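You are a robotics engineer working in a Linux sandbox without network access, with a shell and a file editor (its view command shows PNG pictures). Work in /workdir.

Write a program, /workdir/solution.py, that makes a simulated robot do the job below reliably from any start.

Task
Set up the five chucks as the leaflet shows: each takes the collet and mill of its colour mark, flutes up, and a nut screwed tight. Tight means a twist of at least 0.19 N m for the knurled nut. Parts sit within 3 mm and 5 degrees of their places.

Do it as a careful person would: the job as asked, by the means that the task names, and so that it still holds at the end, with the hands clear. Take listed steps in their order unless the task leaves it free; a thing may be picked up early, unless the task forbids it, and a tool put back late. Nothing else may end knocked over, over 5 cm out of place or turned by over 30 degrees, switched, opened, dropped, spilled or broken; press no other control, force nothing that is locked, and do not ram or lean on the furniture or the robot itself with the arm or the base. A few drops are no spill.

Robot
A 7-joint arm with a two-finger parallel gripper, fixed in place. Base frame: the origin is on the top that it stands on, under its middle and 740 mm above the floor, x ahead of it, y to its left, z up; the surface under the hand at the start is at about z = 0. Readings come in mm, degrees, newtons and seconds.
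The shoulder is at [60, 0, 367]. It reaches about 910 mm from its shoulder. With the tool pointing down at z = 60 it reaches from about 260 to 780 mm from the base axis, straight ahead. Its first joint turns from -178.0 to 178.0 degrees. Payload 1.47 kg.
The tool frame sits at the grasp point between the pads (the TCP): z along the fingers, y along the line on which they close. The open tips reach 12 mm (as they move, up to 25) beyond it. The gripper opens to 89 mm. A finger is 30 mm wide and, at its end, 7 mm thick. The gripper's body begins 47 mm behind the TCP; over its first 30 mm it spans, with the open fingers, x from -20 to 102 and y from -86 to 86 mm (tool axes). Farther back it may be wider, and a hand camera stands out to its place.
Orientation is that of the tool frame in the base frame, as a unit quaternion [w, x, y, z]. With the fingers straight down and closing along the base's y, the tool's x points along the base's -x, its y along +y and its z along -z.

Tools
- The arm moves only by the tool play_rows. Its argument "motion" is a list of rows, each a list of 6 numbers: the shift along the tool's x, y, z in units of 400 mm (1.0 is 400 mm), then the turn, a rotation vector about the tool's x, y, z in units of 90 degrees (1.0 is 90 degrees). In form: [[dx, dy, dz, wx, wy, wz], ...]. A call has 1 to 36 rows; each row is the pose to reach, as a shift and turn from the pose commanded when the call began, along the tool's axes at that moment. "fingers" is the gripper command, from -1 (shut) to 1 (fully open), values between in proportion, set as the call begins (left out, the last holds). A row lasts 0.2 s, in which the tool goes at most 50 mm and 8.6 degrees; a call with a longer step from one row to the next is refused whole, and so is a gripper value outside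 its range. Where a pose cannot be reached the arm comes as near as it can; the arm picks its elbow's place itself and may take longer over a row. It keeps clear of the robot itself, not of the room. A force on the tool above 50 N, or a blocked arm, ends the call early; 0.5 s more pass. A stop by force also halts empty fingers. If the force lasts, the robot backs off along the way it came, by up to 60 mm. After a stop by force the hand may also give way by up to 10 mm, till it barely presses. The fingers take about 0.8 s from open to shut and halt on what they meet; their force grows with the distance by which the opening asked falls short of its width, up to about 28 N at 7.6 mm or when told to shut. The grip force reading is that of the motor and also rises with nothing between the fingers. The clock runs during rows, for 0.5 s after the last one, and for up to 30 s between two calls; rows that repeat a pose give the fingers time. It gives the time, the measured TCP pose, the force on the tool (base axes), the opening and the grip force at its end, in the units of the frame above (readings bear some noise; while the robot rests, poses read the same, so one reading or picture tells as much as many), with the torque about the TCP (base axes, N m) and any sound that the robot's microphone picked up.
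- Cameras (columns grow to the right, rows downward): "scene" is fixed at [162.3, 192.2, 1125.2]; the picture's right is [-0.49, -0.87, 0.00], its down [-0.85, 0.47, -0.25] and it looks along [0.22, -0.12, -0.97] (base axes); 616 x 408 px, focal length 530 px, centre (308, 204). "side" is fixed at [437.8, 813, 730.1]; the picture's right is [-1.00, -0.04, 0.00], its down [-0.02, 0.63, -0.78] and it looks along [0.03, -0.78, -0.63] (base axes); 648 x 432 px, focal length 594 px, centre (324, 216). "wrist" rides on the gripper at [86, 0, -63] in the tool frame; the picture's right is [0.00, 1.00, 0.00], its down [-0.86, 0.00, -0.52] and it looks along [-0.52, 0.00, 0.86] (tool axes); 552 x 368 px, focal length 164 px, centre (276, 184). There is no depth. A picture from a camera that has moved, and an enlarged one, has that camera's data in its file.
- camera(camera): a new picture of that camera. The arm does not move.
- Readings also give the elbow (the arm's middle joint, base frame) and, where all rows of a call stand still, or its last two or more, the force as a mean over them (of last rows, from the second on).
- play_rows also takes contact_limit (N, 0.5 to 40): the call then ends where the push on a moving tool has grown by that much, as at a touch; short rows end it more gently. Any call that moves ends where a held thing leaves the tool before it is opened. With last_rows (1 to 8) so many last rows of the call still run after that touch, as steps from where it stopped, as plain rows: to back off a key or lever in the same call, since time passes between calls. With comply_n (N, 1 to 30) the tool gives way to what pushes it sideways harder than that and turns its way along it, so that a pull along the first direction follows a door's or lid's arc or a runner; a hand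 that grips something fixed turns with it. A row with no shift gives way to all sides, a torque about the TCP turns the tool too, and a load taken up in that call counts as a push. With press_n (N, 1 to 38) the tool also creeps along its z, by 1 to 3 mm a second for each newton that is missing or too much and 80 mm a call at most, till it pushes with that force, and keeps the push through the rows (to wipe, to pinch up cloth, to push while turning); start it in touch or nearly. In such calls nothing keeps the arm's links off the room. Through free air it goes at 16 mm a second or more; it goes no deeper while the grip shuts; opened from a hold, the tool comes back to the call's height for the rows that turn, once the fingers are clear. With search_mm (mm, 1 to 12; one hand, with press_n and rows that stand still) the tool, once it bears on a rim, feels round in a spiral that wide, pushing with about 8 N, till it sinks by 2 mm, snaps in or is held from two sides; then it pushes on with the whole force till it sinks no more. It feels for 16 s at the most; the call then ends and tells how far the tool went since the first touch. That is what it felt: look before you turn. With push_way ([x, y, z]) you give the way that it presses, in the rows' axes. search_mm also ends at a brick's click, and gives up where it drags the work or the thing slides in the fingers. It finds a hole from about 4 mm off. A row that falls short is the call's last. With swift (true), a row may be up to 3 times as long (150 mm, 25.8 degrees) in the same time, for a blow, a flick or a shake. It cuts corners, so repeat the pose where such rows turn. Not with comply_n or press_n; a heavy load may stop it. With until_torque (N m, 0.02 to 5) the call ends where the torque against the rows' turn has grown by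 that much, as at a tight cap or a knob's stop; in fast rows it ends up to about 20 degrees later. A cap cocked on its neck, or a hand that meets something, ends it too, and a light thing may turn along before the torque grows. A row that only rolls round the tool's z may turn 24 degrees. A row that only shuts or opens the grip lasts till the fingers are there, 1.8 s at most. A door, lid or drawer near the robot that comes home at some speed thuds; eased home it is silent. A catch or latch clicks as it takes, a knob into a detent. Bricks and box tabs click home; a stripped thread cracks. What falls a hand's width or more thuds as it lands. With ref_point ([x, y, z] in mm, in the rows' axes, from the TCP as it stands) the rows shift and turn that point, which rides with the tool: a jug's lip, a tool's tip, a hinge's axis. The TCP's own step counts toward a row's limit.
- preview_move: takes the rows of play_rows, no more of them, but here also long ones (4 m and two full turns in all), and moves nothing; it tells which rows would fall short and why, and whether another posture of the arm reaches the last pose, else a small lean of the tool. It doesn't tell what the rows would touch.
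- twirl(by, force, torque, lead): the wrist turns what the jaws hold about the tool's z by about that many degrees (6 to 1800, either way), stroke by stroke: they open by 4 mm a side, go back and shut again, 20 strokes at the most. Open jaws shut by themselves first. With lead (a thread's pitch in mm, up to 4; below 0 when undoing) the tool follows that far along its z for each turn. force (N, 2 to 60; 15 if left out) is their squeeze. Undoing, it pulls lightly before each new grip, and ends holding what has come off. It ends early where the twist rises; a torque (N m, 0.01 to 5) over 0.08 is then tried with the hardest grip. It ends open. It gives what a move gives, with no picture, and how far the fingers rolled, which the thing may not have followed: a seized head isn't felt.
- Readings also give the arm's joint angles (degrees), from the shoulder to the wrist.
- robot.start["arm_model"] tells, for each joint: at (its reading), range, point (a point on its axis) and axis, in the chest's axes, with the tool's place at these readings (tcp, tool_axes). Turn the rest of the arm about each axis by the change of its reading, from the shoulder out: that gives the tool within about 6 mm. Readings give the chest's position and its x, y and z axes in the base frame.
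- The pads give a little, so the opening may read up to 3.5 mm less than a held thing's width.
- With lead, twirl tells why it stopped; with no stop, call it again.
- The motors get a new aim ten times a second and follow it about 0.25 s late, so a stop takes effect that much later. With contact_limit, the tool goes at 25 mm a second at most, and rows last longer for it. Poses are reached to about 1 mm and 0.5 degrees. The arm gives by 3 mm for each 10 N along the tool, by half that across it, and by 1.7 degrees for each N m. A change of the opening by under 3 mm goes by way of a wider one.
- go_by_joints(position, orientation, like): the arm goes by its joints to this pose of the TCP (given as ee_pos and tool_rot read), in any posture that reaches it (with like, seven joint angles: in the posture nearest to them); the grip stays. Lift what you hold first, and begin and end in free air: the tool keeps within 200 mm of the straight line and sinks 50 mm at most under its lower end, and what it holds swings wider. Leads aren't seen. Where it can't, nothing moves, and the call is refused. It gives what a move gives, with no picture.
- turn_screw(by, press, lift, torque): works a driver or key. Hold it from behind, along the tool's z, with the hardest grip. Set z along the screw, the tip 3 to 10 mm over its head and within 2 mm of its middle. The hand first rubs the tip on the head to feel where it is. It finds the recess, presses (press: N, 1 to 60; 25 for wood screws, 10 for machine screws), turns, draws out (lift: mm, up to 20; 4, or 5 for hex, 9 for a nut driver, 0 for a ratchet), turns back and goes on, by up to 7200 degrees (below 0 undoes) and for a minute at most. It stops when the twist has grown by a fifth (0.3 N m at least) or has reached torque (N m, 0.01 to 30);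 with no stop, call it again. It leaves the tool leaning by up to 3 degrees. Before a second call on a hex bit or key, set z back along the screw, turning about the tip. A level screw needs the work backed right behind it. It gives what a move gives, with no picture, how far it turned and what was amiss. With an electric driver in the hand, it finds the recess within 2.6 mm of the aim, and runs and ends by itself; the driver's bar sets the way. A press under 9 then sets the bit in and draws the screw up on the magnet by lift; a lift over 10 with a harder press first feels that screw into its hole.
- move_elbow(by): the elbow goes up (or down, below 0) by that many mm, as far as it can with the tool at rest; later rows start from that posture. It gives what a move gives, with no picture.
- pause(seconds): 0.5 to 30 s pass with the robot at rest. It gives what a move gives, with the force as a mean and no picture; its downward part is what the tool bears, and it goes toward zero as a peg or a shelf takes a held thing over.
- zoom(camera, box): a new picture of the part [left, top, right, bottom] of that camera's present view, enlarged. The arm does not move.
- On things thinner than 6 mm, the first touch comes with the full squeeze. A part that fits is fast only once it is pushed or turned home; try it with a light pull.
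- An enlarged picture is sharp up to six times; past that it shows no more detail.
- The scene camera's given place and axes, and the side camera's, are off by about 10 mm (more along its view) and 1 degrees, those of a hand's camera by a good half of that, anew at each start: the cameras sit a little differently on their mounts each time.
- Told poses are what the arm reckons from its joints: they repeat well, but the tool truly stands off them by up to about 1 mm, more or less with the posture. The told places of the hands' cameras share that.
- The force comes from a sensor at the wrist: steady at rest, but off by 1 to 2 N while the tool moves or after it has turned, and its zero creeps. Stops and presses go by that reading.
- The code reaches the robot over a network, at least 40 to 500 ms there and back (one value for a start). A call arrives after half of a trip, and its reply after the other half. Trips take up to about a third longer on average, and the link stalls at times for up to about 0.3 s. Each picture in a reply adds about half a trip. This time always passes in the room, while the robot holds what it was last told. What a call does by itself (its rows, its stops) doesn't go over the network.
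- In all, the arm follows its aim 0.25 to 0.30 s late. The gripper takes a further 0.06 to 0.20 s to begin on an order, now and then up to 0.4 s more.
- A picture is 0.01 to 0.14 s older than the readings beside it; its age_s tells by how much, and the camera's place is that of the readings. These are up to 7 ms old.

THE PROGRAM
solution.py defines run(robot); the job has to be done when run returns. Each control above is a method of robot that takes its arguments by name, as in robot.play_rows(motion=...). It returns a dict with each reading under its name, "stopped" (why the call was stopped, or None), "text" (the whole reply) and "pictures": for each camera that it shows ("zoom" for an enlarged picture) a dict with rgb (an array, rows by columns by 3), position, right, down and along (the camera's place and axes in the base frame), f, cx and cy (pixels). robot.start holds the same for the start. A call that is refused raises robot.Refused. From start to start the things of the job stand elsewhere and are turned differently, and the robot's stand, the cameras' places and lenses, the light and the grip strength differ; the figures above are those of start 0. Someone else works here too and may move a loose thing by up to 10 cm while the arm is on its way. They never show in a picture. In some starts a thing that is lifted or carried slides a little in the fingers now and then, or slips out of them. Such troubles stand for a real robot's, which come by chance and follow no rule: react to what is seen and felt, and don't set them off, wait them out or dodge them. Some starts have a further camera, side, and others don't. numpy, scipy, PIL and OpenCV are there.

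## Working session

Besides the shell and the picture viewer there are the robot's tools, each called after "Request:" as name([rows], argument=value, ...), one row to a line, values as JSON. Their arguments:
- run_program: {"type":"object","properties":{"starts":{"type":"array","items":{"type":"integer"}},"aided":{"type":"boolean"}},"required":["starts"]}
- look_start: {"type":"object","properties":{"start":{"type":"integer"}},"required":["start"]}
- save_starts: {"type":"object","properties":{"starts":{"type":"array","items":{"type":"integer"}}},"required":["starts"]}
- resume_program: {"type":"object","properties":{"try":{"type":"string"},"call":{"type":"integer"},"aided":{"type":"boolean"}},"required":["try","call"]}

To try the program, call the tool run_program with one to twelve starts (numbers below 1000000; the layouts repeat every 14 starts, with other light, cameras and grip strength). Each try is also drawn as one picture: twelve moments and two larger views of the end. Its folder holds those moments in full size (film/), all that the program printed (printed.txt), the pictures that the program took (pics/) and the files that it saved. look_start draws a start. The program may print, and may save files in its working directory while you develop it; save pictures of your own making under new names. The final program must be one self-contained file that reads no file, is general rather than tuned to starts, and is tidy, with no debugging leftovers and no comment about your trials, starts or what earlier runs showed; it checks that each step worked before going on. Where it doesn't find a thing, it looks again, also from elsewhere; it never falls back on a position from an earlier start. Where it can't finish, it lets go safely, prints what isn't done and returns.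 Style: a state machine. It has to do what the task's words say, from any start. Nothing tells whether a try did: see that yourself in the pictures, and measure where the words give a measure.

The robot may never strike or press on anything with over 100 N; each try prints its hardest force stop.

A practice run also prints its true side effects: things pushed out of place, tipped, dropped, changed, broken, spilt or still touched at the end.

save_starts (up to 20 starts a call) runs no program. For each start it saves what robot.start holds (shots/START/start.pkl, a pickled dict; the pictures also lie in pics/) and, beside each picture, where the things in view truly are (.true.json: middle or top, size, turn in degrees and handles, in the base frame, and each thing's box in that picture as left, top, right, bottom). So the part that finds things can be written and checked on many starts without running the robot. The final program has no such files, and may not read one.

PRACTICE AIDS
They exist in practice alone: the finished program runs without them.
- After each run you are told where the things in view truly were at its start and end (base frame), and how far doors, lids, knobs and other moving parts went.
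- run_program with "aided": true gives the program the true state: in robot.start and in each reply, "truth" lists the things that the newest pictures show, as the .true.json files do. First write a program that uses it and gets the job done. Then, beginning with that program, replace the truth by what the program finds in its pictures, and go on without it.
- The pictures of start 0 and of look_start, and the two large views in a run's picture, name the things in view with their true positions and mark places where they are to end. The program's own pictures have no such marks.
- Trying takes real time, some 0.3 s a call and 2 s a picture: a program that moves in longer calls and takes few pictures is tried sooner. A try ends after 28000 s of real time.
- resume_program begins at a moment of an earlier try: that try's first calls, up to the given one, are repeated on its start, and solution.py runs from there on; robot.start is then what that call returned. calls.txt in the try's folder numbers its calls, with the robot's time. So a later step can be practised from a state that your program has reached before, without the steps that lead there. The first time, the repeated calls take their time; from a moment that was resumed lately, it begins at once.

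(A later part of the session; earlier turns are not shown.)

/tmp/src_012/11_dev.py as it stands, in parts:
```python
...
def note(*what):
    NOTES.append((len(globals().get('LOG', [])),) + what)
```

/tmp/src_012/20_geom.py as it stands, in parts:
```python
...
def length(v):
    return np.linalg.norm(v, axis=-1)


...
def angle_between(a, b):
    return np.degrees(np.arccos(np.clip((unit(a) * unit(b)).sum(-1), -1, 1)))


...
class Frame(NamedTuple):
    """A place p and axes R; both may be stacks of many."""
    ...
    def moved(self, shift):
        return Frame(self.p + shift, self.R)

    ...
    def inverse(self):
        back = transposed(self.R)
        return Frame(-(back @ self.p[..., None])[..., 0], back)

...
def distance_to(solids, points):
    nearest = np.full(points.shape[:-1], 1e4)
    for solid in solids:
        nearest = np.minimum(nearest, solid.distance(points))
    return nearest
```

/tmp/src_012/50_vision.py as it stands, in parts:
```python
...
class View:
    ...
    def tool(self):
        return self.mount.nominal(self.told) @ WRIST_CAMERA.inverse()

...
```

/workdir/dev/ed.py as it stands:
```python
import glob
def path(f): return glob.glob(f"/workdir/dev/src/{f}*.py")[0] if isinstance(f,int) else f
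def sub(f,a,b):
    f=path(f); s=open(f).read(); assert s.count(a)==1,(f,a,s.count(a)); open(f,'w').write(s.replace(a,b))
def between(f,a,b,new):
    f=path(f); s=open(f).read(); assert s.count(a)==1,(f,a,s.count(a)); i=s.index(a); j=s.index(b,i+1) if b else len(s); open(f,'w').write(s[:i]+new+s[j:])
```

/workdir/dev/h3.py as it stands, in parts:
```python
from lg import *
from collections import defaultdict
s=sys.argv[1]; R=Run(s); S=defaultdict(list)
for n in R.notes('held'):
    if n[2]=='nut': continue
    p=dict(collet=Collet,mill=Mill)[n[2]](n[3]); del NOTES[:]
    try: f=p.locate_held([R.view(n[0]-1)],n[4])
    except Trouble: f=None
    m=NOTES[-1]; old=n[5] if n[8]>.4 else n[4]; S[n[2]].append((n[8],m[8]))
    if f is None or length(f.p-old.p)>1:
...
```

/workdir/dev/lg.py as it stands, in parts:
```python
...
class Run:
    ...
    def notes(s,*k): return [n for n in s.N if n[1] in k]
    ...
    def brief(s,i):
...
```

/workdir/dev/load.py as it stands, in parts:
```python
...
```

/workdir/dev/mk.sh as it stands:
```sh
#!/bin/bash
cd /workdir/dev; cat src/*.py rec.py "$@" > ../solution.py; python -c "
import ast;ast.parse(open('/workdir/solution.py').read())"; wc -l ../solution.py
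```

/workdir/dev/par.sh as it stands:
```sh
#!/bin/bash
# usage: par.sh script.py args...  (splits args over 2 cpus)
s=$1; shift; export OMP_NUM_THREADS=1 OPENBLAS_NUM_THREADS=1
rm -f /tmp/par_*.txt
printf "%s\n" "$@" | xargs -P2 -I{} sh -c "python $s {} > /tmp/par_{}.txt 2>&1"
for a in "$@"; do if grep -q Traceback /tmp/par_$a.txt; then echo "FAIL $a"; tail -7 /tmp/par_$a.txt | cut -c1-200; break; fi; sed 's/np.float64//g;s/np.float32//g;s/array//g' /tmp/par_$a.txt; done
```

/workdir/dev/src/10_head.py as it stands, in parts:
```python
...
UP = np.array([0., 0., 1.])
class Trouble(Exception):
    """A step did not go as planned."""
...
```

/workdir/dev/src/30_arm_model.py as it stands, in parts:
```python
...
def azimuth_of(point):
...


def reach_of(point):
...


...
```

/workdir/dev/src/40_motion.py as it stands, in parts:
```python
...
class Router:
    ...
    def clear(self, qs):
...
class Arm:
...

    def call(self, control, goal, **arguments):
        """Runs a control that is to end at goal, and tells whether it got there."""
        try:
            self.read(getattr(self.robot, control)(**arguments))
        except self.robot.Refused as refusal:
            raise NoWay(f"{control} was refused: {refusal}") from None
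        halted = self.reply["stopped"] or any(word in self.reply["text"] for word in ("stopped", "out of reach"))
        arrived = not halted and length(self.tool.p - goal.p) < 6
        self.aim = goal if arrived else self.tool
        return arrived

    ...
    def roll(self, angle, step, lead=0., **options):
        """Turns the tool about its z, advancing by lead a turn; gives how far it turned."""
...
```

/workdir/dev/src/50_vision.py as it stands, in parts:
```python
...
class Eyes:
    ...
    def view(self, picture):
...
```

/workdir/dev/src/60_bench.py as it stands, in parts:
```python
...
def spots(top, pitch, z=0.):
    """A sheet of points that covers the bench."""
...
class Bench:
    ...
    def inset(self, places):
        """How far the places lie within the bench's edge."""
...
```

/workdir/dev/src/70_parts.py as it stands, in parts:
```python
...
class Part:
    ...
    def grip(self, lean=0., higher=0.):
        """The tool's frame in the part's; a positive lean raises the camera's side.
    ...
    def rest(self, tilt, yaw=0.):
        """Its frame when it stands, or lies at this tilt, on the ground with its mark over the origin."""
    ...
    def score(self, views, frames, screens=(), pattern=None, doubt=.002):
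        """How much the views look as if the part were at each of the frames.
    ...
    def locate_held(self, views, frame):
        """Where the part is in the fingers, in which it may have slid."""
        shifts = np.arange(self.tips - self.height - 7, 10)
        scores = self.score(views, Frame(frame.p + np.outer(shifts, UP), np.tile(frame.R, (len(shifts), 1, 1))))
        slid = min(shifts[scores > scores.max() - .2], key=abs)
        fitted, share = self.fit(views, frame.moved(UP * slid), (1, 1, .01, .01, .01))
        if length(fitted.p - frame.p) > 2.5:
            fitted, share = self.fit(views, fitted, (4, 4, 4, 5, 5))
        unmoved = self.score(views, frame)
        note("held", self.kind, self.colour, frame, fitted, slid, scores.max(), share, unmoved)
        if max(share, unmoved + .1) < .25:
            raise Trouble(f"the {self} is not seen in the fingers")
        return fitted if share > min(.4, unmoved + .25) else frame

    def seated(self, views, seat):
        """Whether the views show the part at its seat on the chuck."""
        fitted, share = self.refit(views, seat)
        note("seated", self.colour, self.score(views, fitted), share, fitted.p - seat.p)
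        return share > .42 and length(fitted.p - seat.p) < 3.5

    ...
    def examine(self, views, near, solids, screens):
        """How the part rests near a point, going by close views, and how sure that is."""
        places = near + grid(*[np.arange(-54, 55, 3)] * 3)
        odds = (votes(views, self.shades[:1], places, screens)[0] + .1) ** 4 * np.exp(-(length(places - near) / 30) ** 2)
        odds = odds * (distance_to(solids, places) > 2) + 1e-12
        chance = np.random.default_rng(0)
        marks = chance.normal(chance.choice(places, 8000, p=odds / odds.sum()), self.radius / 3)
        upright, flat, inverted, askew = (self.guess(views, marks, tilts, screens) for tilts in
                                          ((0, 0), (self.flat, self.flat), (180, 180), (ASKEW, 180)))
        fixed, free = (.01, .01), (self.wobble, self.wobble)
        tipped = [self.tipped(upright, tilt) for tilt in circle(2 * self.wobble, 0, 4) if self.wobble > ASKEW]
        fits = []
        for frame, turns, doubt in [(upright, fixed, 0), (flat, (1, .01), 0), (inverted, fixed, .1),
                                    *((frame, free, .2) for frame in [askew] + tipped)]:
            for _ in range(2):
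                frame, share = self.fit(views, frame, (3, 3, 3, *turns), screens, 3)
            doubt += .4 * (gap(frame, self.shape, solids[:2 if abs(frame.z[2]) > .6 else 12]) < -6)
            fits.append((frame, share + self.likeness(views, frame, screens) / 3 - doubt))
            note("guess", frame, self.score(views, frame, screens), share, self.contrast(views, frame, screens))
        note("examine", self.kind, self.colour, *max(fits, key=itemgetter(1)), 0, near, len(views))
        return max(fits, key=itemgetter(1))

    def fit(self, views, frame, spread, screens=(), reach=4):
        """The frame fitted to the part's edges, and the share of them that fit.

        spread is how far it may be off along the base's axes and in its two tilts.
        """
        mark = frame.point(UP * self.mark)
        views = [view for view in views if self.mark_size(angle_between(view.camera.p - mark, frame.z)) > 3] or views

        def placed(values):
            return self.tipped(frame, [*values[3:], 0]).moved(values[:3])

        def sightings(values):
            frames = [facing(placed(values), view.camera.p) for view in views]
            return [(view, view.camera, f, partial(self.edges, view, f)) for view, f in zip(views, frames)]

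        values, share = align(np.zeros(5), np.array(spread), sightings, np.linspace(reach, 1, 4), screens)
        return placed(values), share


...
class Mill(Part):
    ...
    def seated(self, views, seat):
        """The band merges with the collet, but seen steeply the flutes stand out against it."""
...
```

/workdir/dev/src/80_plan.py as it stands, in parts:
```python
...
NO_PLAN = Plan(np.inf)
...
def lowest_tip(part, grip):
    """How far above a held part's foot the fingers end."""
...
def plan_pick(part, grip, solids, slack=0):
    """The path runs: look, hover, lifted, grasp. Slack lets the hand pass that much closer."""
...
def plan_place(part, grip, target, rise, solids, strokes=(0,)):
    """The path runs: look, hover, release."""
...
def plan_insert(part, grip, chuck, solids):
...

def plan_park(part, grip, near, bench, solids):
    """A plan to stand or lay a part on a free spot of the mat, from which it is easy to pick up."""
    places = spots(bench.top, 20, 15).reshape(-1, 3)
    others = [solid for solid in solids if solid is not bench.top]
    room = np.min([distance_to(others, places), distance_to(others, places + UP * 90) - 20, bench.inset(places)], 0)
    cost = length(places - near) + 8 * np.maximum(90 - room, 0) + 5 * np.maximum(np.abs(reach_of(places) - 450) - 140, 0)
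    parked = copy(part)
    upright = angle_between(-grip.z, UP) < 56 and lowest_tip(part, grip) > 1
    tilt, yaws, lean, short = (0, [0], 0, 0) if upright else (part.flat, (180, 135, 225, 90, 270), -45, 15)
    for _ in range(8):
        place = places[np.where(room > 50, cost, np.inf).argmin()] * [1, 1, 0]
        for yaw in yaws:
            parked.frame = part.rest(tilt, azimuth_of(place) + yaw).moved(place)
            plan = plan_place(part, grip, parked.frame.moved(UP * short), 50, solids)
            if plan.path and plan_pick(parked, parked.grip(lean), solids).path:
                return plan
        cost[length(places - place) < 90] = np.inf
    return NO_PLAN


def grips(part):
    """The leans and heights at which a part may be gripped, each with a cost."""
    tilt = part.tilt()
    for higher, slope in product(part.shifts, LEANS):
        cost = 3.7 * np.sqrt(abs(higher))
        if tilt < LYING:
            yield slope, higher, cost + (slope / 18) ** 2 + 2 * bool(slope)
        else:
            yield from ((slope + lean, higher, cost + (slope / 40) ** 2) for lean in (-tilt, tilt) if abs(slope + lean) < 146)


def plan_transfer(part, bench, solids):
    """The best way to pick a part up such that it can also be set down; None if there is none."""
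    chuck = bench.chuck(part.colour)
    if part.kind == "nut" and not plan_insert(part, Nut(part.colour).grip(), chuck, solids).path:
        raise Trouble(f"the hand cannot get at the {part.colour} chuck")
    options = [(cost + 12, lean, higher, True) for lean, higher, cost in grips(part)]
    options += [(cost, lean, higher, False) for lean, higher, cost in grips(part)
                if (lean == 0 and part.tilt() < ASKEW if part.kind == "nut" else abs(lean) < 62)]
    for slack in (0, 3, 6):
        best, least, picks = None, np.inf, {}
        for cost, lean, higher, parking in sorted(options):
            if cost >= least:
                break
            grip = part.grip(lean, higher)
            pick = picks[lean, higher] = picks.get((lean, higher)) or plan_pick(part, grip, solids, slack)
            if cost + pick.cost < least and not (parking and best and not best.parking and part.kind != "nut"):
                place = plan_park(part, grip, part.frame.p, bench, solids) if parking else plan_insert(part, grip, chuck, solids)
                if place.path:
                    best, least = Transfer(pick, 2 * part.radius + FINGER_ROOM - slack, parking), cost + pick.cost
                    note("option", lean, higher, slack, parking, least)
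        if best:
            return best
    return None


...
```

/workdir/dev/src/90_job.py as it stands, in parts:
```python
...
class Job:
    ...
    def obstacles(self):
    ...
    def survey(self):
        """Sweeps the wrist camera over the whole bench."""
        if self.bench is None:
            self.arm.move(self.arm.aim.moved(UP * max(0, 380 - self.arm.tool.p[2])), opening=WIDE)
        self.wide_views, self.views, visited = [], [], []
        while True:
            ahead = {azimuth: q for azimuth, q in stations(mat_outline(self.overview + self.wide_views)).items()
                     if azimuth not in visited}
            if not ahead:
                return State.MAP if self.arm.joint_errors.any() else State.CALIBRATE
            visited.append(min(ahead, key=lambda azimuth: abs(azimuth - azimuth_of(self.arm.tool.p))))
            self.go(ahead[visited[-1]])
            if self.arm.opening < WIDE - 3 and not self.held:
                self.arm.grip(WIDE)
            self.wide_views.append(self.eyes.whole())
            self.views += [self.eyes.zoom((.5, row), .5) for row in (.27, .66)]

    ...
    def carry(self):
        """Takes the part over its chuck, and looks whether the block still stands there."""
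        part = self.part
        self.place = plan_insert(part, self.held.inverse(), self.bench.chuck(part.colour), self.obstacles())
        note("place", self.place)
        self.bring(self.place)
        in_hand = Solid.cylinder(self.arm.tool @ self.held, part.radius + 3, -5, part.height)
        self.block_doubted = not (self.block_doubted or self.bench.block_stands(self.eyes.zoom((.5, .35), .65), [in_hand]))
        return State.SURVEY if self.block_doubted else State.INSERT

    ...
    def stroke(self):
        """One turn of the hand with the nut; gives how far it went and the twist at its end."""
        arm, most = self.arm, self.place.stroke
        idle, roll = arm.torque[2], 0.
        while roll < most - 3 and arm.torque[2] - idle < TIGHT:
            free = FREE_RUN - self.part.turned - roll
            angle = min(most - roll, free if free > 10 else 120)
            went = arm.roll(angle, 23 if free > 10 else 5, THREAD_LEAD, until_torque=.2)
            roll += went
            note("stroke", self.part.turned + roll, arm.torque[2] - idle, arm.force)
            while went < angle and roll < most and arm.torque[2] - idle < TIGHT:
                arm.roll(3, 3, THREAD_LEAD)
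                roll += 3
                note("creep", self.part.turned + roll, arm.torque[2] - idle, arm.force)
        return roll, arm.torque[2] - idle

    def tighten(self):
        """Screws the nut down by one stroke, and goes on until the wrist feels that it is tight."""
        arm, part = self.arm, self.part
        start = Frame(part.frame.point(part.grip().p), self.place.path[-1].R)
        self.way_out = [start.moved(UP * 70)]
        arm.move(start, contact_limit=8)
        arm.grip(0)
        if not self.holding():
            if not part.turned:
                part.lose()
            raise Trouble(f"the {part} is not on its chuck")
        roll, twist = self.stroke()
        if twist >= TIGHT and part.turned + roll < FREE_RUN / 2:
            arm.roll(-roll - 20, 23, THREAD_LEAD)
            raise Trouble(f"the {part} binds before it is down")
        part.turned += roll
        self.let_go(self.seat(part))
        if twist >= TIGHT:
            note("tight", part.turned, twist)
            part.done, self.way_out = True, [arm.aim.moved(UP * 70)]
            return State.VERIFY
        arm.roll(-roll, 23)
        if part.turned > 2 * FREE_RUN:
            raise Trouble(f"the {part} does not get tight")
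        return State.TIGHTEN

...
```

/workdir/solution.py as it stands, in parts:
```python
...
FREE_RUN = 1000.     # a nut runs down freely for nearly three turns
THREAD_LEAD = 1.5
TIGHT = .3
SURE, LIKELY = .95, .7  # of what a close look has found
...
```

View /workdir/view/a.png

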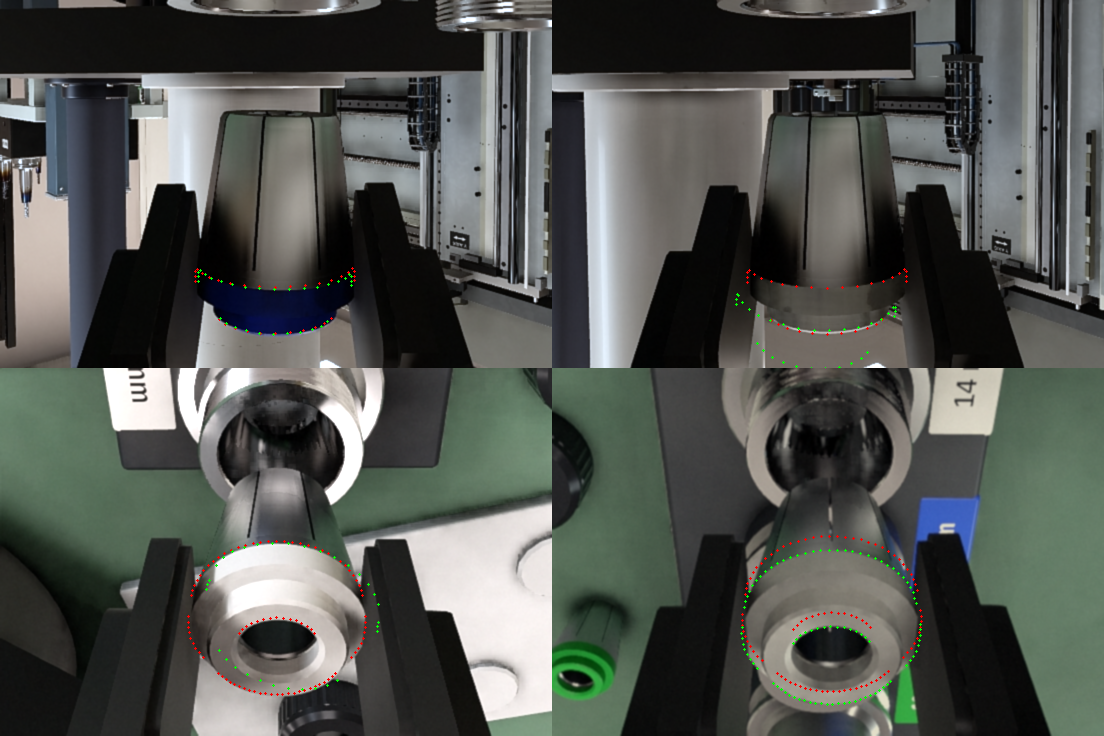

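```bash
cd /workdir/dev && cat > /tmp/e.py <<'E'
from ed import *
between(70,'''        shifts = np.arange(self.tips - self.height - 7, 10)''','''    def seated(self, views, seat):
        """Whether''','''        slides = np.arange(self.height + 7 - self.tips)
        scores = self.score(views, Frame(frame.p - np.outer(slides, UP), np.tile(frame.R, (len(slides), 1, 1))))
        slid = slides[np.argmax(scores > scores.max() - .2)]
        fitted, share = self.fit(views, frame, (1, 1, .01, .01, .01))
        if slid or length(fitted.p - frame.p) > 2.5:
            loose, loose_share = self.fit(views, frame.moved(-UP * slid), (4, 4, 4, 5, 5), rounds=2)
            if loose_share > share + .15:
                fitted, share = loose, loose_share
        note("held", self.kind, self.colour, frame, fitted, slid, scores.max(), share, scores[0])
        return fitted if share > .35 else frame

''')
sub(70,"def fit(self, views, frame, spread, screens=(), reach=4):","def fit(self, views, frame, spread, screens=(), reach=4, rounds=1):")
sub(70,'''        return placed(values), share
''','''        return self.fit(views, placed(values), spread, screens, reach, rounds - 1) if rounds > 1 else (placed(values), share)
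''')
sub(70,'''            for _ in range(2):
                frame, share = self.fit(views, frame, (3, 3, 3, *turns), screens, 3)
''','''            frame, share = self.fit(views, frame, (3, 3, 3, *turns), screens, reach=3, rounds=2)
''')
E
PYTHONPATH=. python /tmp/e.py; ./par.sh h3.py $(ls ../runs | grep -E '^01[2-4]' | while read d; do [ -f ../runs/$d/log.pkl ] && echo $d; done | sed 's/start//') | grep -v '^{' | cut -c1-200
```

```text
012_112 171 collet blue [0.0, 0.83, 0.95, 0.8] old [0.0, 0.96, 0.9] [[0.5, -0.1, 0.1], [-0.7, -0.7, 0.1], [-1.5, 0.0, 0.1]] 0
012_112 606 mill red [0.0, 0.64, 0.06, 0.64] old [1.0, 0.92, 0.7] [[-1.5, 0.3, -1.7], [-3.5, -0.8, 1.9], [-1.5, 0.3, -1.7]] 10
012_112 992 mill red [0.0, 0.93, 0.38, 0.87] old [0.0, 0.93, 0.38] [[-1.4, -0.7, 0.4], [-1.4, -0.7, 0.4], [-1.0, 0.3, 0.4]] 7
012_112 1001 mill red [0.0, 0.85, 0.55, 0.77] old [0.0, 0.85, 0.38] [[0.7, 1.0, -0.6], [0.7, 1.0, -0.6], [0.4, -1.3, 0.8]] 1
012_113 74 collet white [0.0, 0.61, 0.78, 0.6] old [1.0, 0.77, 0.41] [[-1.9, -1.8, 0.9], [-0.7, -2.5, 1.9], [1.2, 0.2, 0.9]] 1
012_113 541 collet green [1.0, 0.97, 0.96, 0.75] old [0.0, 0.99, 0.66] [[-0.4, 0.2, 0.9], [0.1, -2.0, 0.9], [-0.6, -0.3, -0.8]] 12
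012_113 561 collet yellow [0.0, 0.99, 0.65, 0.99] old [0.0, 0.98, 0.47] [[0.3, 2.2, 1.1], [-1.8, 2.3, 1.1], [-0.1, 0.2, 1.1]] 1
012_113 1028 mill green [0.0, 1.0, 0.72, 0.83] old [0.0, 1.0, 0.92] [[-2.6, -0.8, 0.9], [-2.2, -2.2, 0.9], [0.5, -0.4, 0.9]] 1
012_113 1118 mill yellow [0.0, 0.68, 0.55, 0.52] old [0.0, 0.65, 0.58] [[-2.7, 0.2, 0.9], [-4.1, -1.3, 0.9], [-1.0, -1.8, 0.9]] 1
012_114 388 collet yellow [0.0, 0.73, 1.0, 0.69] old [0.0, 0.71, 0.65] [[-0.2, -0.3, 0.8], [0.1, -0.6, 0.8], [1.1, -0.1, 0.8]] 0
012_114 411 collet white [0.0, 0.81, 0.5, 0.78] old [0.0, 0.85, 0.53] [[-1.3, -0.5, 1.1], [-1.0, -0.2, 1.1], [-0.2, 0.9, 1.1]] 2
012_114 927 mill blue [0.0, 0.74, 0.58, 0.71] old [0.0, 0.83, 0.06] [[-0.5, 1.9, 1.6], [-0.5, 1.9, 1.6], [-2.5, 0.5, 1.6]] 8
012_117 152 collet blue [0.0, 0.93, 1.0, 0.91] old [0.0, 0.96, 0.65] [[0.4, -0.1, 0.1], [0.4, -0.2, 0.1], [-1.4, -0.9, 0.1]] 0
012_117 272 collet white [0.0, 0.57, 0.93, 0.57] old [0.0, 0.75, 0.63] [[1.1, -0.7, 0.1], [1.1, -1.0, 0.1], [-0.7, -1.7, 0.1]] 1
012_118 268 collet red [0.0, 0.02, 0.86, -0.1] old [1.0, 0.53, 0.52] [[-0.2, 0.2, -0.4], [-1.6, -3.1, 0.6], [0.2, 0.9, -0.4]] 1
013_124 129 collet white [14.0, 0.74, 0.73, 0.51] old [-1.0, 0.73, 0.63] [[-0.2, 1.0, -0.3], [-1.1, 0.1, -1.3], [-0.5, 0.6, -0.3]] 0
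014_126 351 collet blue [0.0, 0.0, 0.68, -0.06] old [2.0, 0.59, 0.95] [[-1.7, 1.0, 0.0], [-7.8, 1.4, 2.4], [-1.5, 0.7, 0.0]] 2
014_126 417 collet white [0.0, 0.19, 0.55, 0.01] old [3.0, 0.4, 0.64] [[-0.3, -0.5, 0.1], [4.4, -0.6, 5.2], [-0.7, -0.4, 0.1]] 1
014_126 609 mill yellow [0.0, 0.55, 0.38, 0.41] old [0.0, 0.56, 0.38] [[0.4, 0.4, 0.6], [0.4, 0.4, 0.6], [-1.1, 0.6, 0.6]] 1
014_128 203 mill green [43.0, 0.21, 0.5, 0.0] old [0.0, 0.0, 0.0] [[-8.3, 8.6, 31.8], [-8.3, 8.6, 31.8], [-1.7, 3.0, -4.5]] 15
014_137 143 collet white [0.0, 0.64, 0.97, 0.44] old [1.0, 0.74, 0.81] [[-1.7, -2.7, -0.4], [2.2, -2.3, 1.6], [0.5, -0.3, -0.4]] 0
014_137 530 mill green [2.0, 1.0, 0.72, 0.63] old [-2.0, 1.0, 0.78] [[-0.1, 1.2, -0.0], [-0.1, 0.8, -2.0], [0.1, 0.4, -0.0]] 0
```

```bash
cd /workdir/dev && cat > /tmp/e.py <<'E'
from ed import *
between(80,'''def plan_park(''','''def grips(part):''','''def parking_places(near, bench, solids):
    """Free spots of the mat, the handiest first."""
    places = spots(bench.top, 20, 15).reshape(-1, 3)
    others = [solid for solid in solids if solid is not bench.top]
    room = np.min([distance_to(others, places), distance_to(others, places + UP * 90) - 20, bench.inset(places)], 0)
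    cost = length(places - near) + 8 * np.maximum(90 - room, 0) + 5 * np.maximum(np.abs(reach_of(places) - 450) - 140, 0)
    for _ in range(8):
        place = places[np.where(room > 50, cost, np.inf).argmin()] * [1, 1, 0]
        yield place
        cost[length(places - place) < 90] = np.inf


def can_stand(part, grip):
    return angle_between(-grip.z, UP) < 56 and lowest_tip(part, grip) > 1


def plan_park(part, grip, upright, places, solids):
    """A plan to stand or lay a part at one of the places, such that it is easy to pick up again."""
    parked = copy(part)
    tilt, yaws, lean, short = (0, [0], 0, 0) if upright else (part.flat, (180, 135, 225, 90, 270), -45, 15)
    for place, yaw in product(places, yaws):
        parked.frame = part.rest(tilt, azimuth_of(place) + yaw).moved(place)
        plan = plan_place(part, grip, parked.frame.moved(UP * short), 50, solids)
        if plan.path and plan_pick(parked, parked.grip(lean), solids).path:
            return plan
    return NO_PLAN


''')
sub(80,'''                place = plan_park(part, grip, part.frame.p, bench, solids) if parking else plan_insert(part, grip, chuck, solids)
''','''                place = (plan_park(part, grip, can_stand(part, grip), parking_places(part.frame.p, bench, solids), solids)
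                         if parking else plan_insert(part, grip, chuck, solids))
''')
sub(90,'''        part = self.part
        plan = plan_park(part, self.held.inverse(), self.arm.tool.p, self.bench, self.obstacles())
''','''        part, grip, solids = self.part, self.held.inverse(), self.obstacles()
        for upright in (True, False) if can_stand(part, grip) else (False, True):
            plan = plan_park(part, grip, upright, parking_places(self.arm.tool.p, self.bench, solids), solids)
            if plan.path:
                break
''')
between(90,'''            while went < angle and roll < most''','''        return roll, arm.torque[2] - idle''','''            while went < angle and roll < most and arm.torque[2] - idle < TIGHT:
                roll += arm.roll(3, 3, THREAD_LEAD)
                note("creep", self.part.turned + roll, arm.torque[2] - idle, arm.force)
''')
E
PYTHONPATH=. python /tmp/e.py; python - <<'E'
from lg import *
R=Run('014_135')
S=R.notes('creep'); print(len(S),[(n[0],round(n[2]),round(n[3],2)) for n in S[:14]])
for i,l in enumerate(R.L):
    if 'out of reach' in l['reply'].get('text',''): print(R.brief(i)[:330]); k=i; break
print(R.brief(k-1)[:300]); print(R.brief(k+1)[:300]); print(R.L[k]['reply']['text'][:400])
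print([i for i,l in enumerate(R.L) if 'out of reach' in l['reply'].get('text','')])
E
```

```text
312 [(563, 1067, np.float64(0.25)), (564, 1070, np.float64(0.25)), (565, 1073, np.float64(0.29)), (566, 1076, np.float64(0.29)), (567, 1079, np.float64(0.34)), (649, 1071, np.float64(0.3)), (859, 1074, np.float64(0.28)), (860, 1077, np.float64(0.32)), (1403, 133, np.float64(-0.02)), (1404, 136, np.float64(-0.03)), (1405, 139, np.float64(-0.01)), (1406, 142, np.float64(-0.03)), (1407, 145, np.float64(-0.04)), (1408, 148, np.float64(-0.05))]
1401 play_rows {'until_torque': 0.2, 'm': (11, [0.0, 0.0, 1.0, 0.0, 0.0, 240.0])} ->  [231.5, -85.8, 117.5] F [-9.0, -0.4, 3.0] o 53.7 [  7. -34. -57. 180. -57.  35. 176.] out of reach, approached as far as the arm can: row 7 (row 7: the arm would meet the robot
1400 play_rows {'fingers': -1.0, 'm': (1, [0.0, 0.0, 0.0, 0.0, 0.0, 0.0])} ->  [233.4, -86.4, 117.7] F [0.2, -0.1, 0.6] o 53.7 [ 22. -60. -80. 178. -79.  60.  58.]
1402 play_rows {'m': (1, [0.0, 0.0, 0.0, 0.0, 0.0, 3.0])} ->  [231.5, -85.8, 117.6] F [-8.9, -0.3, 3.3] o 53.7 [  7. -34. -57. 180. -57.  35. 176.] out of reach, approached as far as the arm can: row 1 (row 1: the arm would meet the robot
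time: 2923.8
ee_pos: [231.5, -85.8, 117.5]
tool_rot: [-0.004, -0.104, 0.995, 0.002]
force: [-9.0, -0.4, 3.0]
wrist_torque: [0.34, -0.25, 0.02]
opening: 53.7
grasp_force: 27.5
joint angles: [7.4, -34.3, -57.4, 180.2, -57.3, 34.7, 175.5]
elbow: [-74.9, -62.1, 624.9]
out of reach, approached as far as the arm can: row 7 (row 7: the arm would meet the robot's body; short by 0.0 mm and 23.0 degrees)
jo
[1401, 1402, 1403, 1404, 1405, 1406, 1407, 1408, 1409, 1410, 1411, 1412, 1413, 1414, 1415, 1416, 1417, 1418, 1419, 1420, 1421, 1422, 1423, 1424, 1425, 1426, 1427, 1428, 1429, 1430, 1431, 1432, 1433, 1434, 1435, 1436, 1437, 1438, 1443, 1445, 1446, 1447, 1448, 1449, 1450, 1451, 1452, 1453, 1454, 1455, 1456, 1457, 1458, 1459, 1460, 1461, 1462, 1463, 1464, 1465, 1466, 1467, 1468, 1469, 1470, 1471, 1472, 1473, 1474, 1475, 1476, 1477, 1478, 1479, 1480, 1485, 1486, 1487, 1488, 1489, 1490, 1491, 1492, 1493, 1494, 1495, 1496, 1497, 1498, 1499, 1500, 1501, 1502, 1503, 1504, 1505, 1506, 1507, 1508, 1509, 1510, 1511, 1512, 1513, 1514, 1515, 1516, 1517, 1518, 1519, 1520, 1521, 1522, 1527, 1528, 1529, 1530, 1531, 1532, 1533, 1534, 1535, 1536, 1537, 1538, 1539, 1540, 1541, 1542, 1543, 1544, 1545, 1546, 1547, 1548, 1549, 1550, 1551, 1552, 1553, 1554, 1555, 1556, 1557, 1558, 1559, 1560, 1561, 1562, 1563, 1564, 1570, 1571, 1572, 1573, 1574, 1575, 1576, 1577, 1578, 1579, 1580, 1581, 1582, 1583, 1584, 1585, 1586, 1587, 1588, 1589, 1590, 1591, 1592, 1593, 1594, 1595, 1596, 1597, 1598, 1599, 1600, 1601, 1602, 1603, 1604, 1605, 1606, 1607, 1613, 1614, 1615, 1616, 1617, 1618, 1619, 1620, 1621, 1622, 1623, 1624, 1625, 1626, 1627, 1628, 1629, 1630, 1631, 1632, 1633, 1634, 1635, 1636, 1637, 1638, 1639, 1640, 1641, 1642, 1643, 1644, 1645, 1646, 1647, 1648, 1649, 1650, 1656, 1657, 1658, 1659, 1660, 1661, 1662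, 1663, 1664, 1665, 1666, 1667, 1668, 1669, 1670, 1671, 1672, 1673, 1674, 1675, 1676, 1677, 1678, 1679, 1680, 1681, 1682, 1683, 1684, 1685, 1686, 1687, 1688, 1689, 1690, 1691, 1692, 1693, 1699, 1700, 1701, 1702, 1703, 1704, 1705, 1706, 1707, 1708, 1709, 1710, 1711, 1712, 1713, 1714, 1715, 1716, 1717, 1718, 1719, 1720, 1721, 1722, 1723, 1724, 1725, 1726, 1727, 1728, 1729, 1730, 1731, 1732, 1733, 1734, 1735, 1736]
```

```bash
cd /workdir/dev && cat > /tmp/e.py <<'E'
from ed import *
between(90,'''        idle, roll = arm.torque[2], 0.''','''        return roll, arm.torque[2] - idle''','''        idle, roll, creeping = arm.torque[2], 0., False
        while roll < most - 3 and arm.torque[2] - idle < TIGHT and not arm.cramped():
            free = FREE_RUN - self.part.turned - roll
            if creeping:
                roll += arm.roll(3, 3, THREAD_LEAD)
            else:
                angle = min(most - roll, free if free > 10 else 120)
                went = arm.roll(angle, 23 if free > 10 else 5, THREAD_LEAD, until_torque=.2)
                roll, creeping = roll + went, went < angle
            note("stroke", self.part.turned + roll, arm.torque[2] - idle, arm.force)
''')
sub(90,'''        if part.turned > 2 * FREE_RUN:
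''','''        if roll < 20:
            raise Trouble(f"the arm has no room to turn the {part}")
        if part.turned > 2 * FREE_RUN:
''')
sub(40,'''        halted = self.reply["stopped"] or any(word in self.reply["text"] for word in ("stopped", "out of reach"))
''','''        halted = self.reply["stopped"] or "stopped" in self.reply["text"] or self.cramped()
''')
sub(40,'''    def call(self, control''','''    def cramped(self):
        return "out of reach" in self.reply["text"]

    def call(self, control''')
sub(90,'''        self.wide_views, self.views, visited = [], [], []
''','''        for view in self.former_views:
            view.masks.clear()
        self.wide_views, self.views, visited = [], [], []
''')
E
PYTHONPATH=. python /tmp/e.py; ./mk.sh
```

```text
2327 ../solution.py
```

Request:
run_program(starts=[140,141,142,143,144,145,146], aided=true)

```text
start 140: the program ran to its end; ended at 1015 s after 574 calls; force stops 0; side effects: none; picture: runs/017_start140/film.png
truly, at the start (base frame, mm): chuck setting block middle [373.0, 6.0, 46.0], turned -133.0 degrees; red-topped collet middle [571.0, 28.0, 20.0], turned 145.0 degrees; red-banded mill middle [589.0, 302.0, 47.0], turned -135.0 degrees; yellow-topped collet middle [457.0, 303.0, 20.0], turned 76.0 degrees; yellow-banded mill middle [747.0, 144.0, 41.0], turned -135.0 degrees; green-topped collet middle [794.0, 211.0, 20.0], turned -36.0 degrees; green-banded mill middle [668.0, 223.0, 51.0], turned -135.0 degrees; blue-topped collet middle [790.0, -38.0, 20.0], turned -59.0 degrees; blue-banded mill middle [629.0, 262.0, 43.0], turned -135.0 degrees; white-topped collet middle [612.0, 166.0, 25.0], turned -135.0 degrees; white-banded mill middle [708.0,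 183.0, 48.0], turned -135.0 degrees; knurled nut middle [168.0, 32.0, 11.0], turned -116.0 degrees; knurled nut middle [109.0, -218.0, 19.0], turned -135.0 degrees; knurled nut middle [195.0, -190.0, 19.0], turned -135.0 degrees; knurled nut middle [110.0, -354.0, 11.0], turned 79.0 degrees; knurled nut middle [377.0, -386.0, 11.0], turned -98.0 degrees
truly, at the end (base frame, mm): chuck setting block middle [373.0, 6.0, 46.0], turned -133.0 degrees; red-topped collet middle [486.0, 126.0, 82.0], turned -16.0 degrees; red-banded mill middle [486.0, 126.0, 104.0], turned -113.0 degrees; yellow-topped collet middle [430.0, 66.0, 82.0], turned 20.0 degrees; yellow-banded mill middle [430.0, 65.0, 98.0], turned -150.0 degrees; green-topped collet middle [374.0, 6.0, 82.0], turned 46.0 degrees; green-banded mill middle [374.0, 6.0, 108.0], turned -150.0 degrees; blue-topped collet middle [318.0, -54.0, 82.0], turned 175.0 degrees; blue-banded mill middle [318.0, -54.0, 100.0], turned -172.0 degrees; white-topped collet middle [262.0, -114.0, 82.0], turned -167.0 degrees; white-banded mill middle [262.0, -114.0, 105.0], turned -112.0 degrees; knurled nut middle [485.0, 126.0, 92.0], turned 29.0 degrees; knurled nut middle [373.0, 6.0, 92.0], turned 69.0 degrees; knurled nut middle [317.0, -54.0, 92.0], turned 18.0 degrees; knurled nut middle [261.0, -114.0, 92.0], turned -43.0 degrees; knurled nut middle [429.0, 66.0, 92.0], turned 99.0 degrees
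carry: the collet of the red chuck has left the fingers
approach: the collet of the red chuck rests otherwise than was thought
carry: the nut of the white chuck has left the fingers
calls 575 wall 1522 cpu 149 MB 303

start 141: the program ran to its end; ended at 992 s after 585 calls; force stops 0; side effects: none; picture: runs/017_start141/film.png
truly, at the start (base frame, mm): chuck setting block middle [359.0, -2.0, 46.0], turned -136.0 degrees; red-topped collet middle [519.0, 6.0, 20.0], turned 179.0 degrees; red-banded mill middle [589.0, 302.0, 47.0], turned -135.0 degrees; yellow-topped collet middle [578.0, 65.0, 20.0], turned -160.0 degrees; yellow-banded mill middle [747.0, 144.0, 41.0], turned -135.0 degrees; green-topped collet middle [291.0, 75.0, 20.0], turned 166.0 degrees; green-banded mill middle [668.0, 223.0, 51.0], turned -135.0 degrees; blue-topped collet middle [831.0, 108.0, 20.0], turned 60.0 degrees; blue-banded mill middle [629.0, 262.0, 43.0], turned -135.0 degrees; white-topped collet middle [414.0, 292.0, 20.0], turned 83.0 degrees; white-banded mill middle [708.0, 183.0, 48.0], turned -135.0 degrees; knurled nut middle [138.0, -152.0, 19.0], turned -135.0 degrees; knurled nut middle [111.0, -239.0, 19.0], turned -135.0 degrees; knurled nut middle [305.0, -278.0, 16.0], turned 45.0 degrees; knurled nut middle [48.0, -369.0, 11.0], turned 54.0 degrees; knurled nut middle [363.0, -396.0, 11.0], turned 116.0 degrees
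truly, at the end (base frame, mm): chuck setting block middle [359.0, -2.0, 46.0], turned -136.0 degrees; red-topped collet middle [477.0, 113.0, 82.0], turned -152.0 degrees; red-banded mill middle [477.0, 113.0, 104.0], turned 172.0 degrees; yellow-topped collet middle [418.0, 56.0, 82.0], turned -132.0 degrees; yellow-banded mill middle [418.0, 56.0, 98.0], turned -120.0 degrees; green-topped collet middle [360.0, -2.0, 82.0], turned 143.0 degrees; green-banded mill middle [360.0, -2.0, 108.0], turned -150.0 degrees; blue-topped collet middle [301.0, -59.0, 82.0], turned 159.0 degrees; blue-banded mill middle [302.0, -59.0, 100.0], turned 172.0 degrees; white-topped collet middle [242.0, -116.0, 82.0], turned -134.0 degrees; white-banded mill middle [241.0, -116.0, 105.0], turned 45.0 degrees; knurled nut middle [242.0, -117.0, 91.0], turned -109.0 degrees; knurled nut middle [418.0, 55.0, 92.0], turned 97.0 degrees; knurled nut middle [301.0, -59.0, 92.0], turned -13.0 degrees; knurled nut middle [359.0, -2.0, 92.0], turned -117.0 degrees; knurled nut middle [477.0, 113.0, 92.0], turned -30.0 degrees
grasp: the hand met something on its way to the nut of the red chuck
approach: the nut of the blue chuck rests otherwise than was thought
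park: the nut of the white chuck has left the fingers
calls 586 wall 1439 cpu 145 MB 332

start 142: the program ran to its end; ended at 853 s after 534 calls; force stops 0; side effects: none; picture: runs/017_start142/film.png
truly, at the start (base frame, mm): chuck setting block middle [370.0, -245.0, 46.0], turned 180.0 degrees; red-topped collet middle [501.0, -361.0, 20.0], turned 147.0 degrees; red-banded mill middle [716.0, -217.0, 47.0], turned -173.0 degrees; yellow-topped collet middle [430.0, -351.0, 20.0], turned -168.0 degrees; yellow-banded mill middle [745.0, -439.0, 41.0], turned -173.0 degrees; green-topped collet middle [507.0, -78.0, 20.0], turned -119.0 degrees; green-banded mill middle [731.0, -328.0, 51.0], turned -173.0 degrees; blue-topped collet middle [514.0, -139.0, 20.0], turned -168.0 degrees; blue-banded mill middle [724.0, -272.0, 43.0], turned -173.0 degrees; white-topped collet middle [731.0, -81.0, 20.0], turned -127.0 degrees; white-banded mill middle [738.0, -383.0, 48.0], turned -173.0 degrees; knurled nut middle [266.0, -112.0, 11.0], turned 71.0 degrees; knurled nut middle [10.0, -248.0, 19.0], turned 180.0 degrees; knurled nut middle [109.0, -247.0, 19.0], turned 166.0 degrees; knurled nut middle [-102.0, -290.0, 11.0], turned -79.0 degrees; knurled nut middle [87.0, -429.0, 15.0], turned -157.0 degrees
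truly, at the end (base frame, mm): chuck setting block middle [370.0, -245.0, 46.0], turned 180.0 degrees; red-topped collet middle [534.0, -245.0, 82.0], turned 138.0 degrees; red-banded mill middle [534.0, -245.0, 104.0], turned 172.0 degrees; yellow-topped collet middle [452.0, -245.0, 82.0], turned -167.0 degrees; yellow-banded mill middle [452.0, -245.0, 98.0], turned -179.0 degrees; green-topped collet middle [370.0, -245.0, 82.0], turned -138.0 degrees; green-banded mill middle [370.0, -245.0, 108.0], turned 173.0 degrees; blue-topped collet middle [288.0, -245.0, 82.0], turned 163.0 degrees; blue-banded mill middle [288.0, -245.0, 100.0], turned -135.0 degrees; white-topped collet middle [206.0, -245.0, 82.0], turned 157.0 degrees; white-banded mill middle [207.0, -245.0, 105.0], turned -105.0 degrees; knurled nut middle [452.0, -245.0, 92.0], turned -174.0 degrees; knurled nut middle [288.0, -245.0, 92.0], turned -29.0 degrees; knurled nut middle [206.0, -245.0, 92.0], turned -120.0 degrees; knurled nut middle [370.0, -245.0, 92.0], turned 118.0 degrees; knurled nut middle [534.0, -245.0, 91.0], turned -7.0 degrees
approach: the nut of the red chuck rests otherwise than was thought
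calls 535 wall 1291 cpu 103 MB 330

start 143: the program ran to its end; ended at 1182 s after 593 calls; force stops 0; side effects: none; picture: runs/017_start143/film.png
truly, at the start (base frame, mm): chuck setting block middle [298.0, 133.0, 46.0], turned -51.0 degrees; red-topped collet middle [777.0, 188.0, 20.0], turned -73.0 degrees; red-banded mill middle [571.0, 304.0, 47.0], turned -132.0 degrees; yellow-topped collet middle [365.0, 297.0, 20.0], turned -103.0 degrees; yellow-banded mill middle [738.0, 154.0, 41.0], turned -132.0 degrees; green-topped collet middle [500.0, 124.0, 20.0], turned -10.0 degrees; green-banded mill middle [654.0, 229.0, 51.0], turned -132.0 degrees; blue-topped collet middle [817.0, -52.0, 20.0], turned -102.0 degrees; blue-banded mill middle [613.0, 267.0, 43.0], turned -132.0 degrees; white-topped collet middle [803.0, 34.0, 20.0], turned -107.0 degrees; white-banded mill middle [696.0, 192.0, 48.0], turned -132.0 degrees; knurled nut middle [176.0, -18.0, 11.0], turned -103.0 degrees; knurled nut middle [189.0, -350.0, 19.0], turned -77.0 degrees; knurled nut middle [200.0, -205.0, 19.0], turned -137.0 degrees; knurled nut middle [265.0, -84.0, 11.0], turned -11.0 degrees; knurled nut middle [313.0, -190.0, 11.0], turned -65.0 degrees
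truly, at the end (base frame, mm): chuck setting block middle [298.0, 133.0, 46.0], turned -51.0 degrees; red-topped collet middle [196.0, 261.0, 82.0], turned -168.0 degrees; red-banded mill middle [196.0, 261.0, 104.0], turned -95.0 degrees; yellow-topped collet middle [248.0, 197.0, 82.0], turned -112.0 degrees; yellow-banded mill middle [248.0, 198.0, 98.0], turned -87.0 degrees; green-topped collet middle [298.0, 133.0, 82.0], turned -13.0 degrees; green-banded mill middle [298.0, 133.0, 108.0], turned -122.0 degrees; blue-topped collet middle [350.0, 68.0, 82.0], turned 137.0 degrees; blue-banded mill middle [350.0, 68.0, 100.0], turned -162.0 degrees; white-topped collet middle [401.0, 4.0, 82.0], turned -54.0 degrees; white-banded mill middle [401.0, 5.0, 105.0], turned -162.0 degrees; knurled nut middle [196.0, 261.0, 92.0], turned 106.0 degrees; knurled nut middle [349.0, 69.0, 92.0], turned 143.0 degrees; knurled nut middle [298.0, 133.0, 92.0], turned 109.0 degrees; knurled nut middle [247.0, 197.0, 91.0], turned 57.0 degrees; knurled nut middle [400.0, 4.0, 91.0], turned -1.0 degrees
carry: a move by the joints ended early
calls 594 wall 1660 cpu 141 MB 293

start 144: the program ran to its end; ended at 1109 s after 543 calls; force stops 0; side effects: none; picture: runs/017_start144/film.png
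truly, at the start (base frame, mm): chuck setting block middle [400.0, 64.0, 46.0], turned -136.0 degrees; red-topped collet middle [517.0, 0.0, 20.0], turned 40.0 degrees; red-banded mill middle [624.0, 337.0, 47.0], turned -135.0 degrees; yellow-topped collet middle [534.0, 448.0, 20.0], turned -3.0 degrees; yellow-banded mill middle [783.0, 179.0, 41.0], turned -135.0 degrees; green-topped collet middle [789.0, 20.0, 20.0], turned 90.0 degrees; green-banded mill middle [704.0, 258.0, 51.0], turned -135.0 degrees; blue-topped collet middle [624.0, 102.0, 20.0], turned 10.0 degrees; blue-banded mill middle [664.0, 298.0, 43.0], turned -135.0 degrees; white-topped collet middle [849.0, 263.0, 20.0], turned 50.0 degrees; white-banded mill middle [743.0, 219.0, 48.0], turned -135.0 degrees; knurled nut middle [175.0, -105.0, 19.0], turned -134.0 degrees; knurled nut middle [188.0, 70.0, 11.0], turned -125.0 degrees; knurled nut middle [369.0, -294.0, 11.0], turned 103.0 degrees; knurled nut middle [399.0, -96.0, 11.0], turned -30.0 degrees; knurled nut middle [272.0, -322.0, 16.0], turned 125.0 degrees
truly, at the end (base frame, mm): chuck setting block middle [400.0, 64.0, 46.0], turned -136.0 degrees; red-topped collet middle [518.0, 178.0, 82.0], turned 41.0 degrees; red-banded mill middle [518.0, 178.0, 104.0], turned -135.0 degrees; yellow-topped collet middle [459.0, 121.0, 82.0], turned -36.0 degrees; yellow-banded mill middle [459.0, 121.0, 98.0], turned -135.0 degrees; green-topped collet middle [401.0, 64.0, 82.0], turned 73.0 degrees; green-banded mill middle [401.0, 64.0, 108.0], turned -107.0 degrees; blue-topped collet middle [342.0, 7.0, 82.0], turned 17.0 degrees; blue-banded mill middle [342.0, 6.0, 100.0], turned -150.0 degrees; white-topped collet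 middle [282.0, -50.0, 82.0], turned 143.0 degrees; white-banded mill middle [282.0, -50.0, 105.0], turned -45.0 degrees; knurled nut middle [282.0, -51.0, 92.0], turned 21.0 degrees; knurled nut middle [517.0, 178.0, 92.0], turned 28.0 degrees; knurled nut middle [341.0, 7.0, 92.0], turned 7.0 degrees; knurled nut middle [459.0, 121.0, 92.0], turned 157.0 degrees; knurled nut middle [400.0, 64.0, 91.0], turned -85.0 degrees
approach: the nut of the green chuck rests otherwise than was thought
calls 544 wall 1563 cpu 173 MB 329

start 145: the program ran to its end; ended at 2486 s after 1138 calls; force stops 0; side effects: set nut on the floor; picture: runs/017_start145/film.png
truly, at the start (base frame, mm): chuck setting block middle [348.0, 27.0, 46.0], turned 46.0 degrees; red-topped collet middle [451.0, -46.0, 20.0], turned 95.0 degrees; red-banded mill middle [595.0, 285.0, 47.0], turned -131.0 degrees; yellow-topped collet middle [297.0, 215.0, 20.0], turned 16.0 degrees; yellow-banded mill middle [764.0, 137.0, 41.0], turned -131.0 degrees; green-topped collet middle [868.0, 123.0, 20.0], turned -83.0 degrees; green-banded mill middle [680.0, 211.0, 51.0], turned -131.0 degrees; blue-topped collet middle [460.0, 324.0, 20.0], turned 136.0 degrees; blue-banded mill middle [638.0, 248.0, 43.0], turned -131.0 degrees; white-topped collet middle [627.0, 151.0, 25.0], turned -131.0 degrees; white-banded mill middle [722.0, 174.0, 48.0], turned -131.0 degrees; knurled nut middle [138.0, -152.0, 19.0], turned -135.0 degrees; knurled nut middle [111.0, -239.0, 19.0], turned -135.0 degrees; knurled nut middle [248.0, 156.0, 11.0], turned -56.0 degrees; knurled nut middle [135.0, -433.0, 11.0], turned 60.0 degrees; knurled nut middle [368.0, -410.0, 11.0], turned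 120.0 degrees
truly, at the end (base frame, mm): chuck setting block middle [348.0, 27.0, 46.0], turned 46.0 degrees; red-topped collet middle [234.0, -91.0, 82.0], turned -42.0 degrees; red-banded mill middle [234.0, -91.0, 104.0], turned 46.0 degrees; yellow-topped collet middle [291.0, -32.0, 82.0], turned -59.0 degrees; yellow-banded mill middle [291.0, -32.0, 98.0], turned -34.0 degrees; green-topped collet middle [348.0, 27.0, 82.0], turned 12.0 degrees; green-banded mill middle [348.0, 27.0, 108.0], turned -116.0 degrees; blue-topped collet middle [404.0, 86.0, 82.0], turned 126.0 degrees; blue-banded mill middle [404.0, 86.0, 100.0], turned -109.0 degrees; white-topped collet middle [461.0, 146.0, 82.0], turned -123.0 degrees; white-banded mill middle [462.0, 146.0, 105.0], turned -94.0 degrees; knurled nut middle [461.0, 145.0, 92.0], turned 64.0 degrees; knurled nut middle [291.0, -32.0, 92.0], turned 140.0 degrees; knurled nut middle [234.0, -91.0, 92.0], turned -167.0 degrees; knurled nut middle [348.0, 27.0, 91.0], turned -58.0 degrees; knurled nut middle [-2427.0, -2059.0, -713.0], turned -106.0 degrees
carry: a move by the joints ended early
carry: the collet of the yellow chuck has left the fingers
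carry: the mill of the blue chuck has left the fingers
carry: a move by the joints ended early
carry: the nut of the red chuck has left the fingers
not done: the nut of the blue chuck
calls 1139 wall 2783 cpu 445 MB 347

start 146: the program ran to its end; ended at 969 s after 542 calls; force stops 0; side effects: none; picture: runs/017_start146/film.png
truly, at the start (base frame, mm): chuck setting block middle [388.0, 61.0, 46.0], turned -134.0 degrees; red-topped collet middle [617.0, 144.0, 20.0], turned 122.0 degrees; red-banded mill middle [624.0, 337.0, 47.0], turned -135.0 degrees; yellow-topped collet middle [360.0, 256.0, 20.0], turned -47.0 degrees; yellow-banded mill middle [783.0, 179.0, 41.0], turned -135.0 degrees; green-topped collet middle [776.0, 62.0, 20.0], turned -60.0 degrees; green-banded mill middle [704.0, 258.0, 51.0], turned -135.0 degrees; blue-topped collet middle [517.0, 374.0, 20.0], turned 17.0 degrees; blue-banded mill middle [664.0, 298.0, 43.0], turned -135.0 degrees; white-topped collet middle [866.0, 100.0, 20.0], turned 35.0 degrees; white-banded mill middle [743.0, 219.0, 48.0], turned -135.0 degrees; knurled nut middle [364.0, -127.0, 11.0], turned -47.0 degrees; knurled nut middle [107.0, -199.0, 19.0], turned -140.0 degrees; knurled nut middle [187.0, -334.0, 17.0], turned -44.0 degrees; knurled nut middle [369.0, -304.0, 11.0], turned 53.0 degrees; knurled nut middle [250.0, -246.0, 19.0], turned -140.0 degrees
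truly, at the end (base frame, mm): chuck setting block middle [388.0, 61.0, 46.0], turned -134.0 degrees; red-topped collet middle [501.0, 180.0, 82.0], turned 135.0 degrees; red-banded mill middle [501.0, 180.0, 104.0], turned -120.0 degrees; yellow-topped collet middle [445.0, 120.0, 82.0], turned -47.0 degrees; yellow-banded mill middle [445.0, 120.0, 98.0], turned -135.0 degrees; green-topped collet middle [388.0, 61.0, 82.0], turned -79.0 degrees; green-banded mill middle [389.0, 61.0, 108.0], turned 168.0 degrees; blue-topped collet middle [331.0, 2.0, 82.0], turned 8.0 degrees; blue-banded mill middle [331.0, 3.0, 100.0], turned -142.0 degrees; white-topped collet middle [274.0, -56.0, 82.0], turned 140.0 degrees; white-banded mill middle [274.0, -56.0, 105.0], turned -45.0 degrees; knurled nut middle [331.0, 2.0, 92.0], turned 67.0 degrees; knurled nut middle [445.0, 120.0, 92.0], turned 152.0 degrees; knurled nut middle [502.0, 179.0, 92.0], turned -158.0 degrees; knurled nut middle [388.0, 61.0, 92.0], turned -158.0 degrees; knurled nut middle [274.0, -57.0, 92.0], turned 46.0 degrees
grasp: the fingers did not close on the collet of the red chuck
approach: the nut of the red chuck rests otherwise than was thought
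calls 543 wall 1417 cpu 131 MB 330
```

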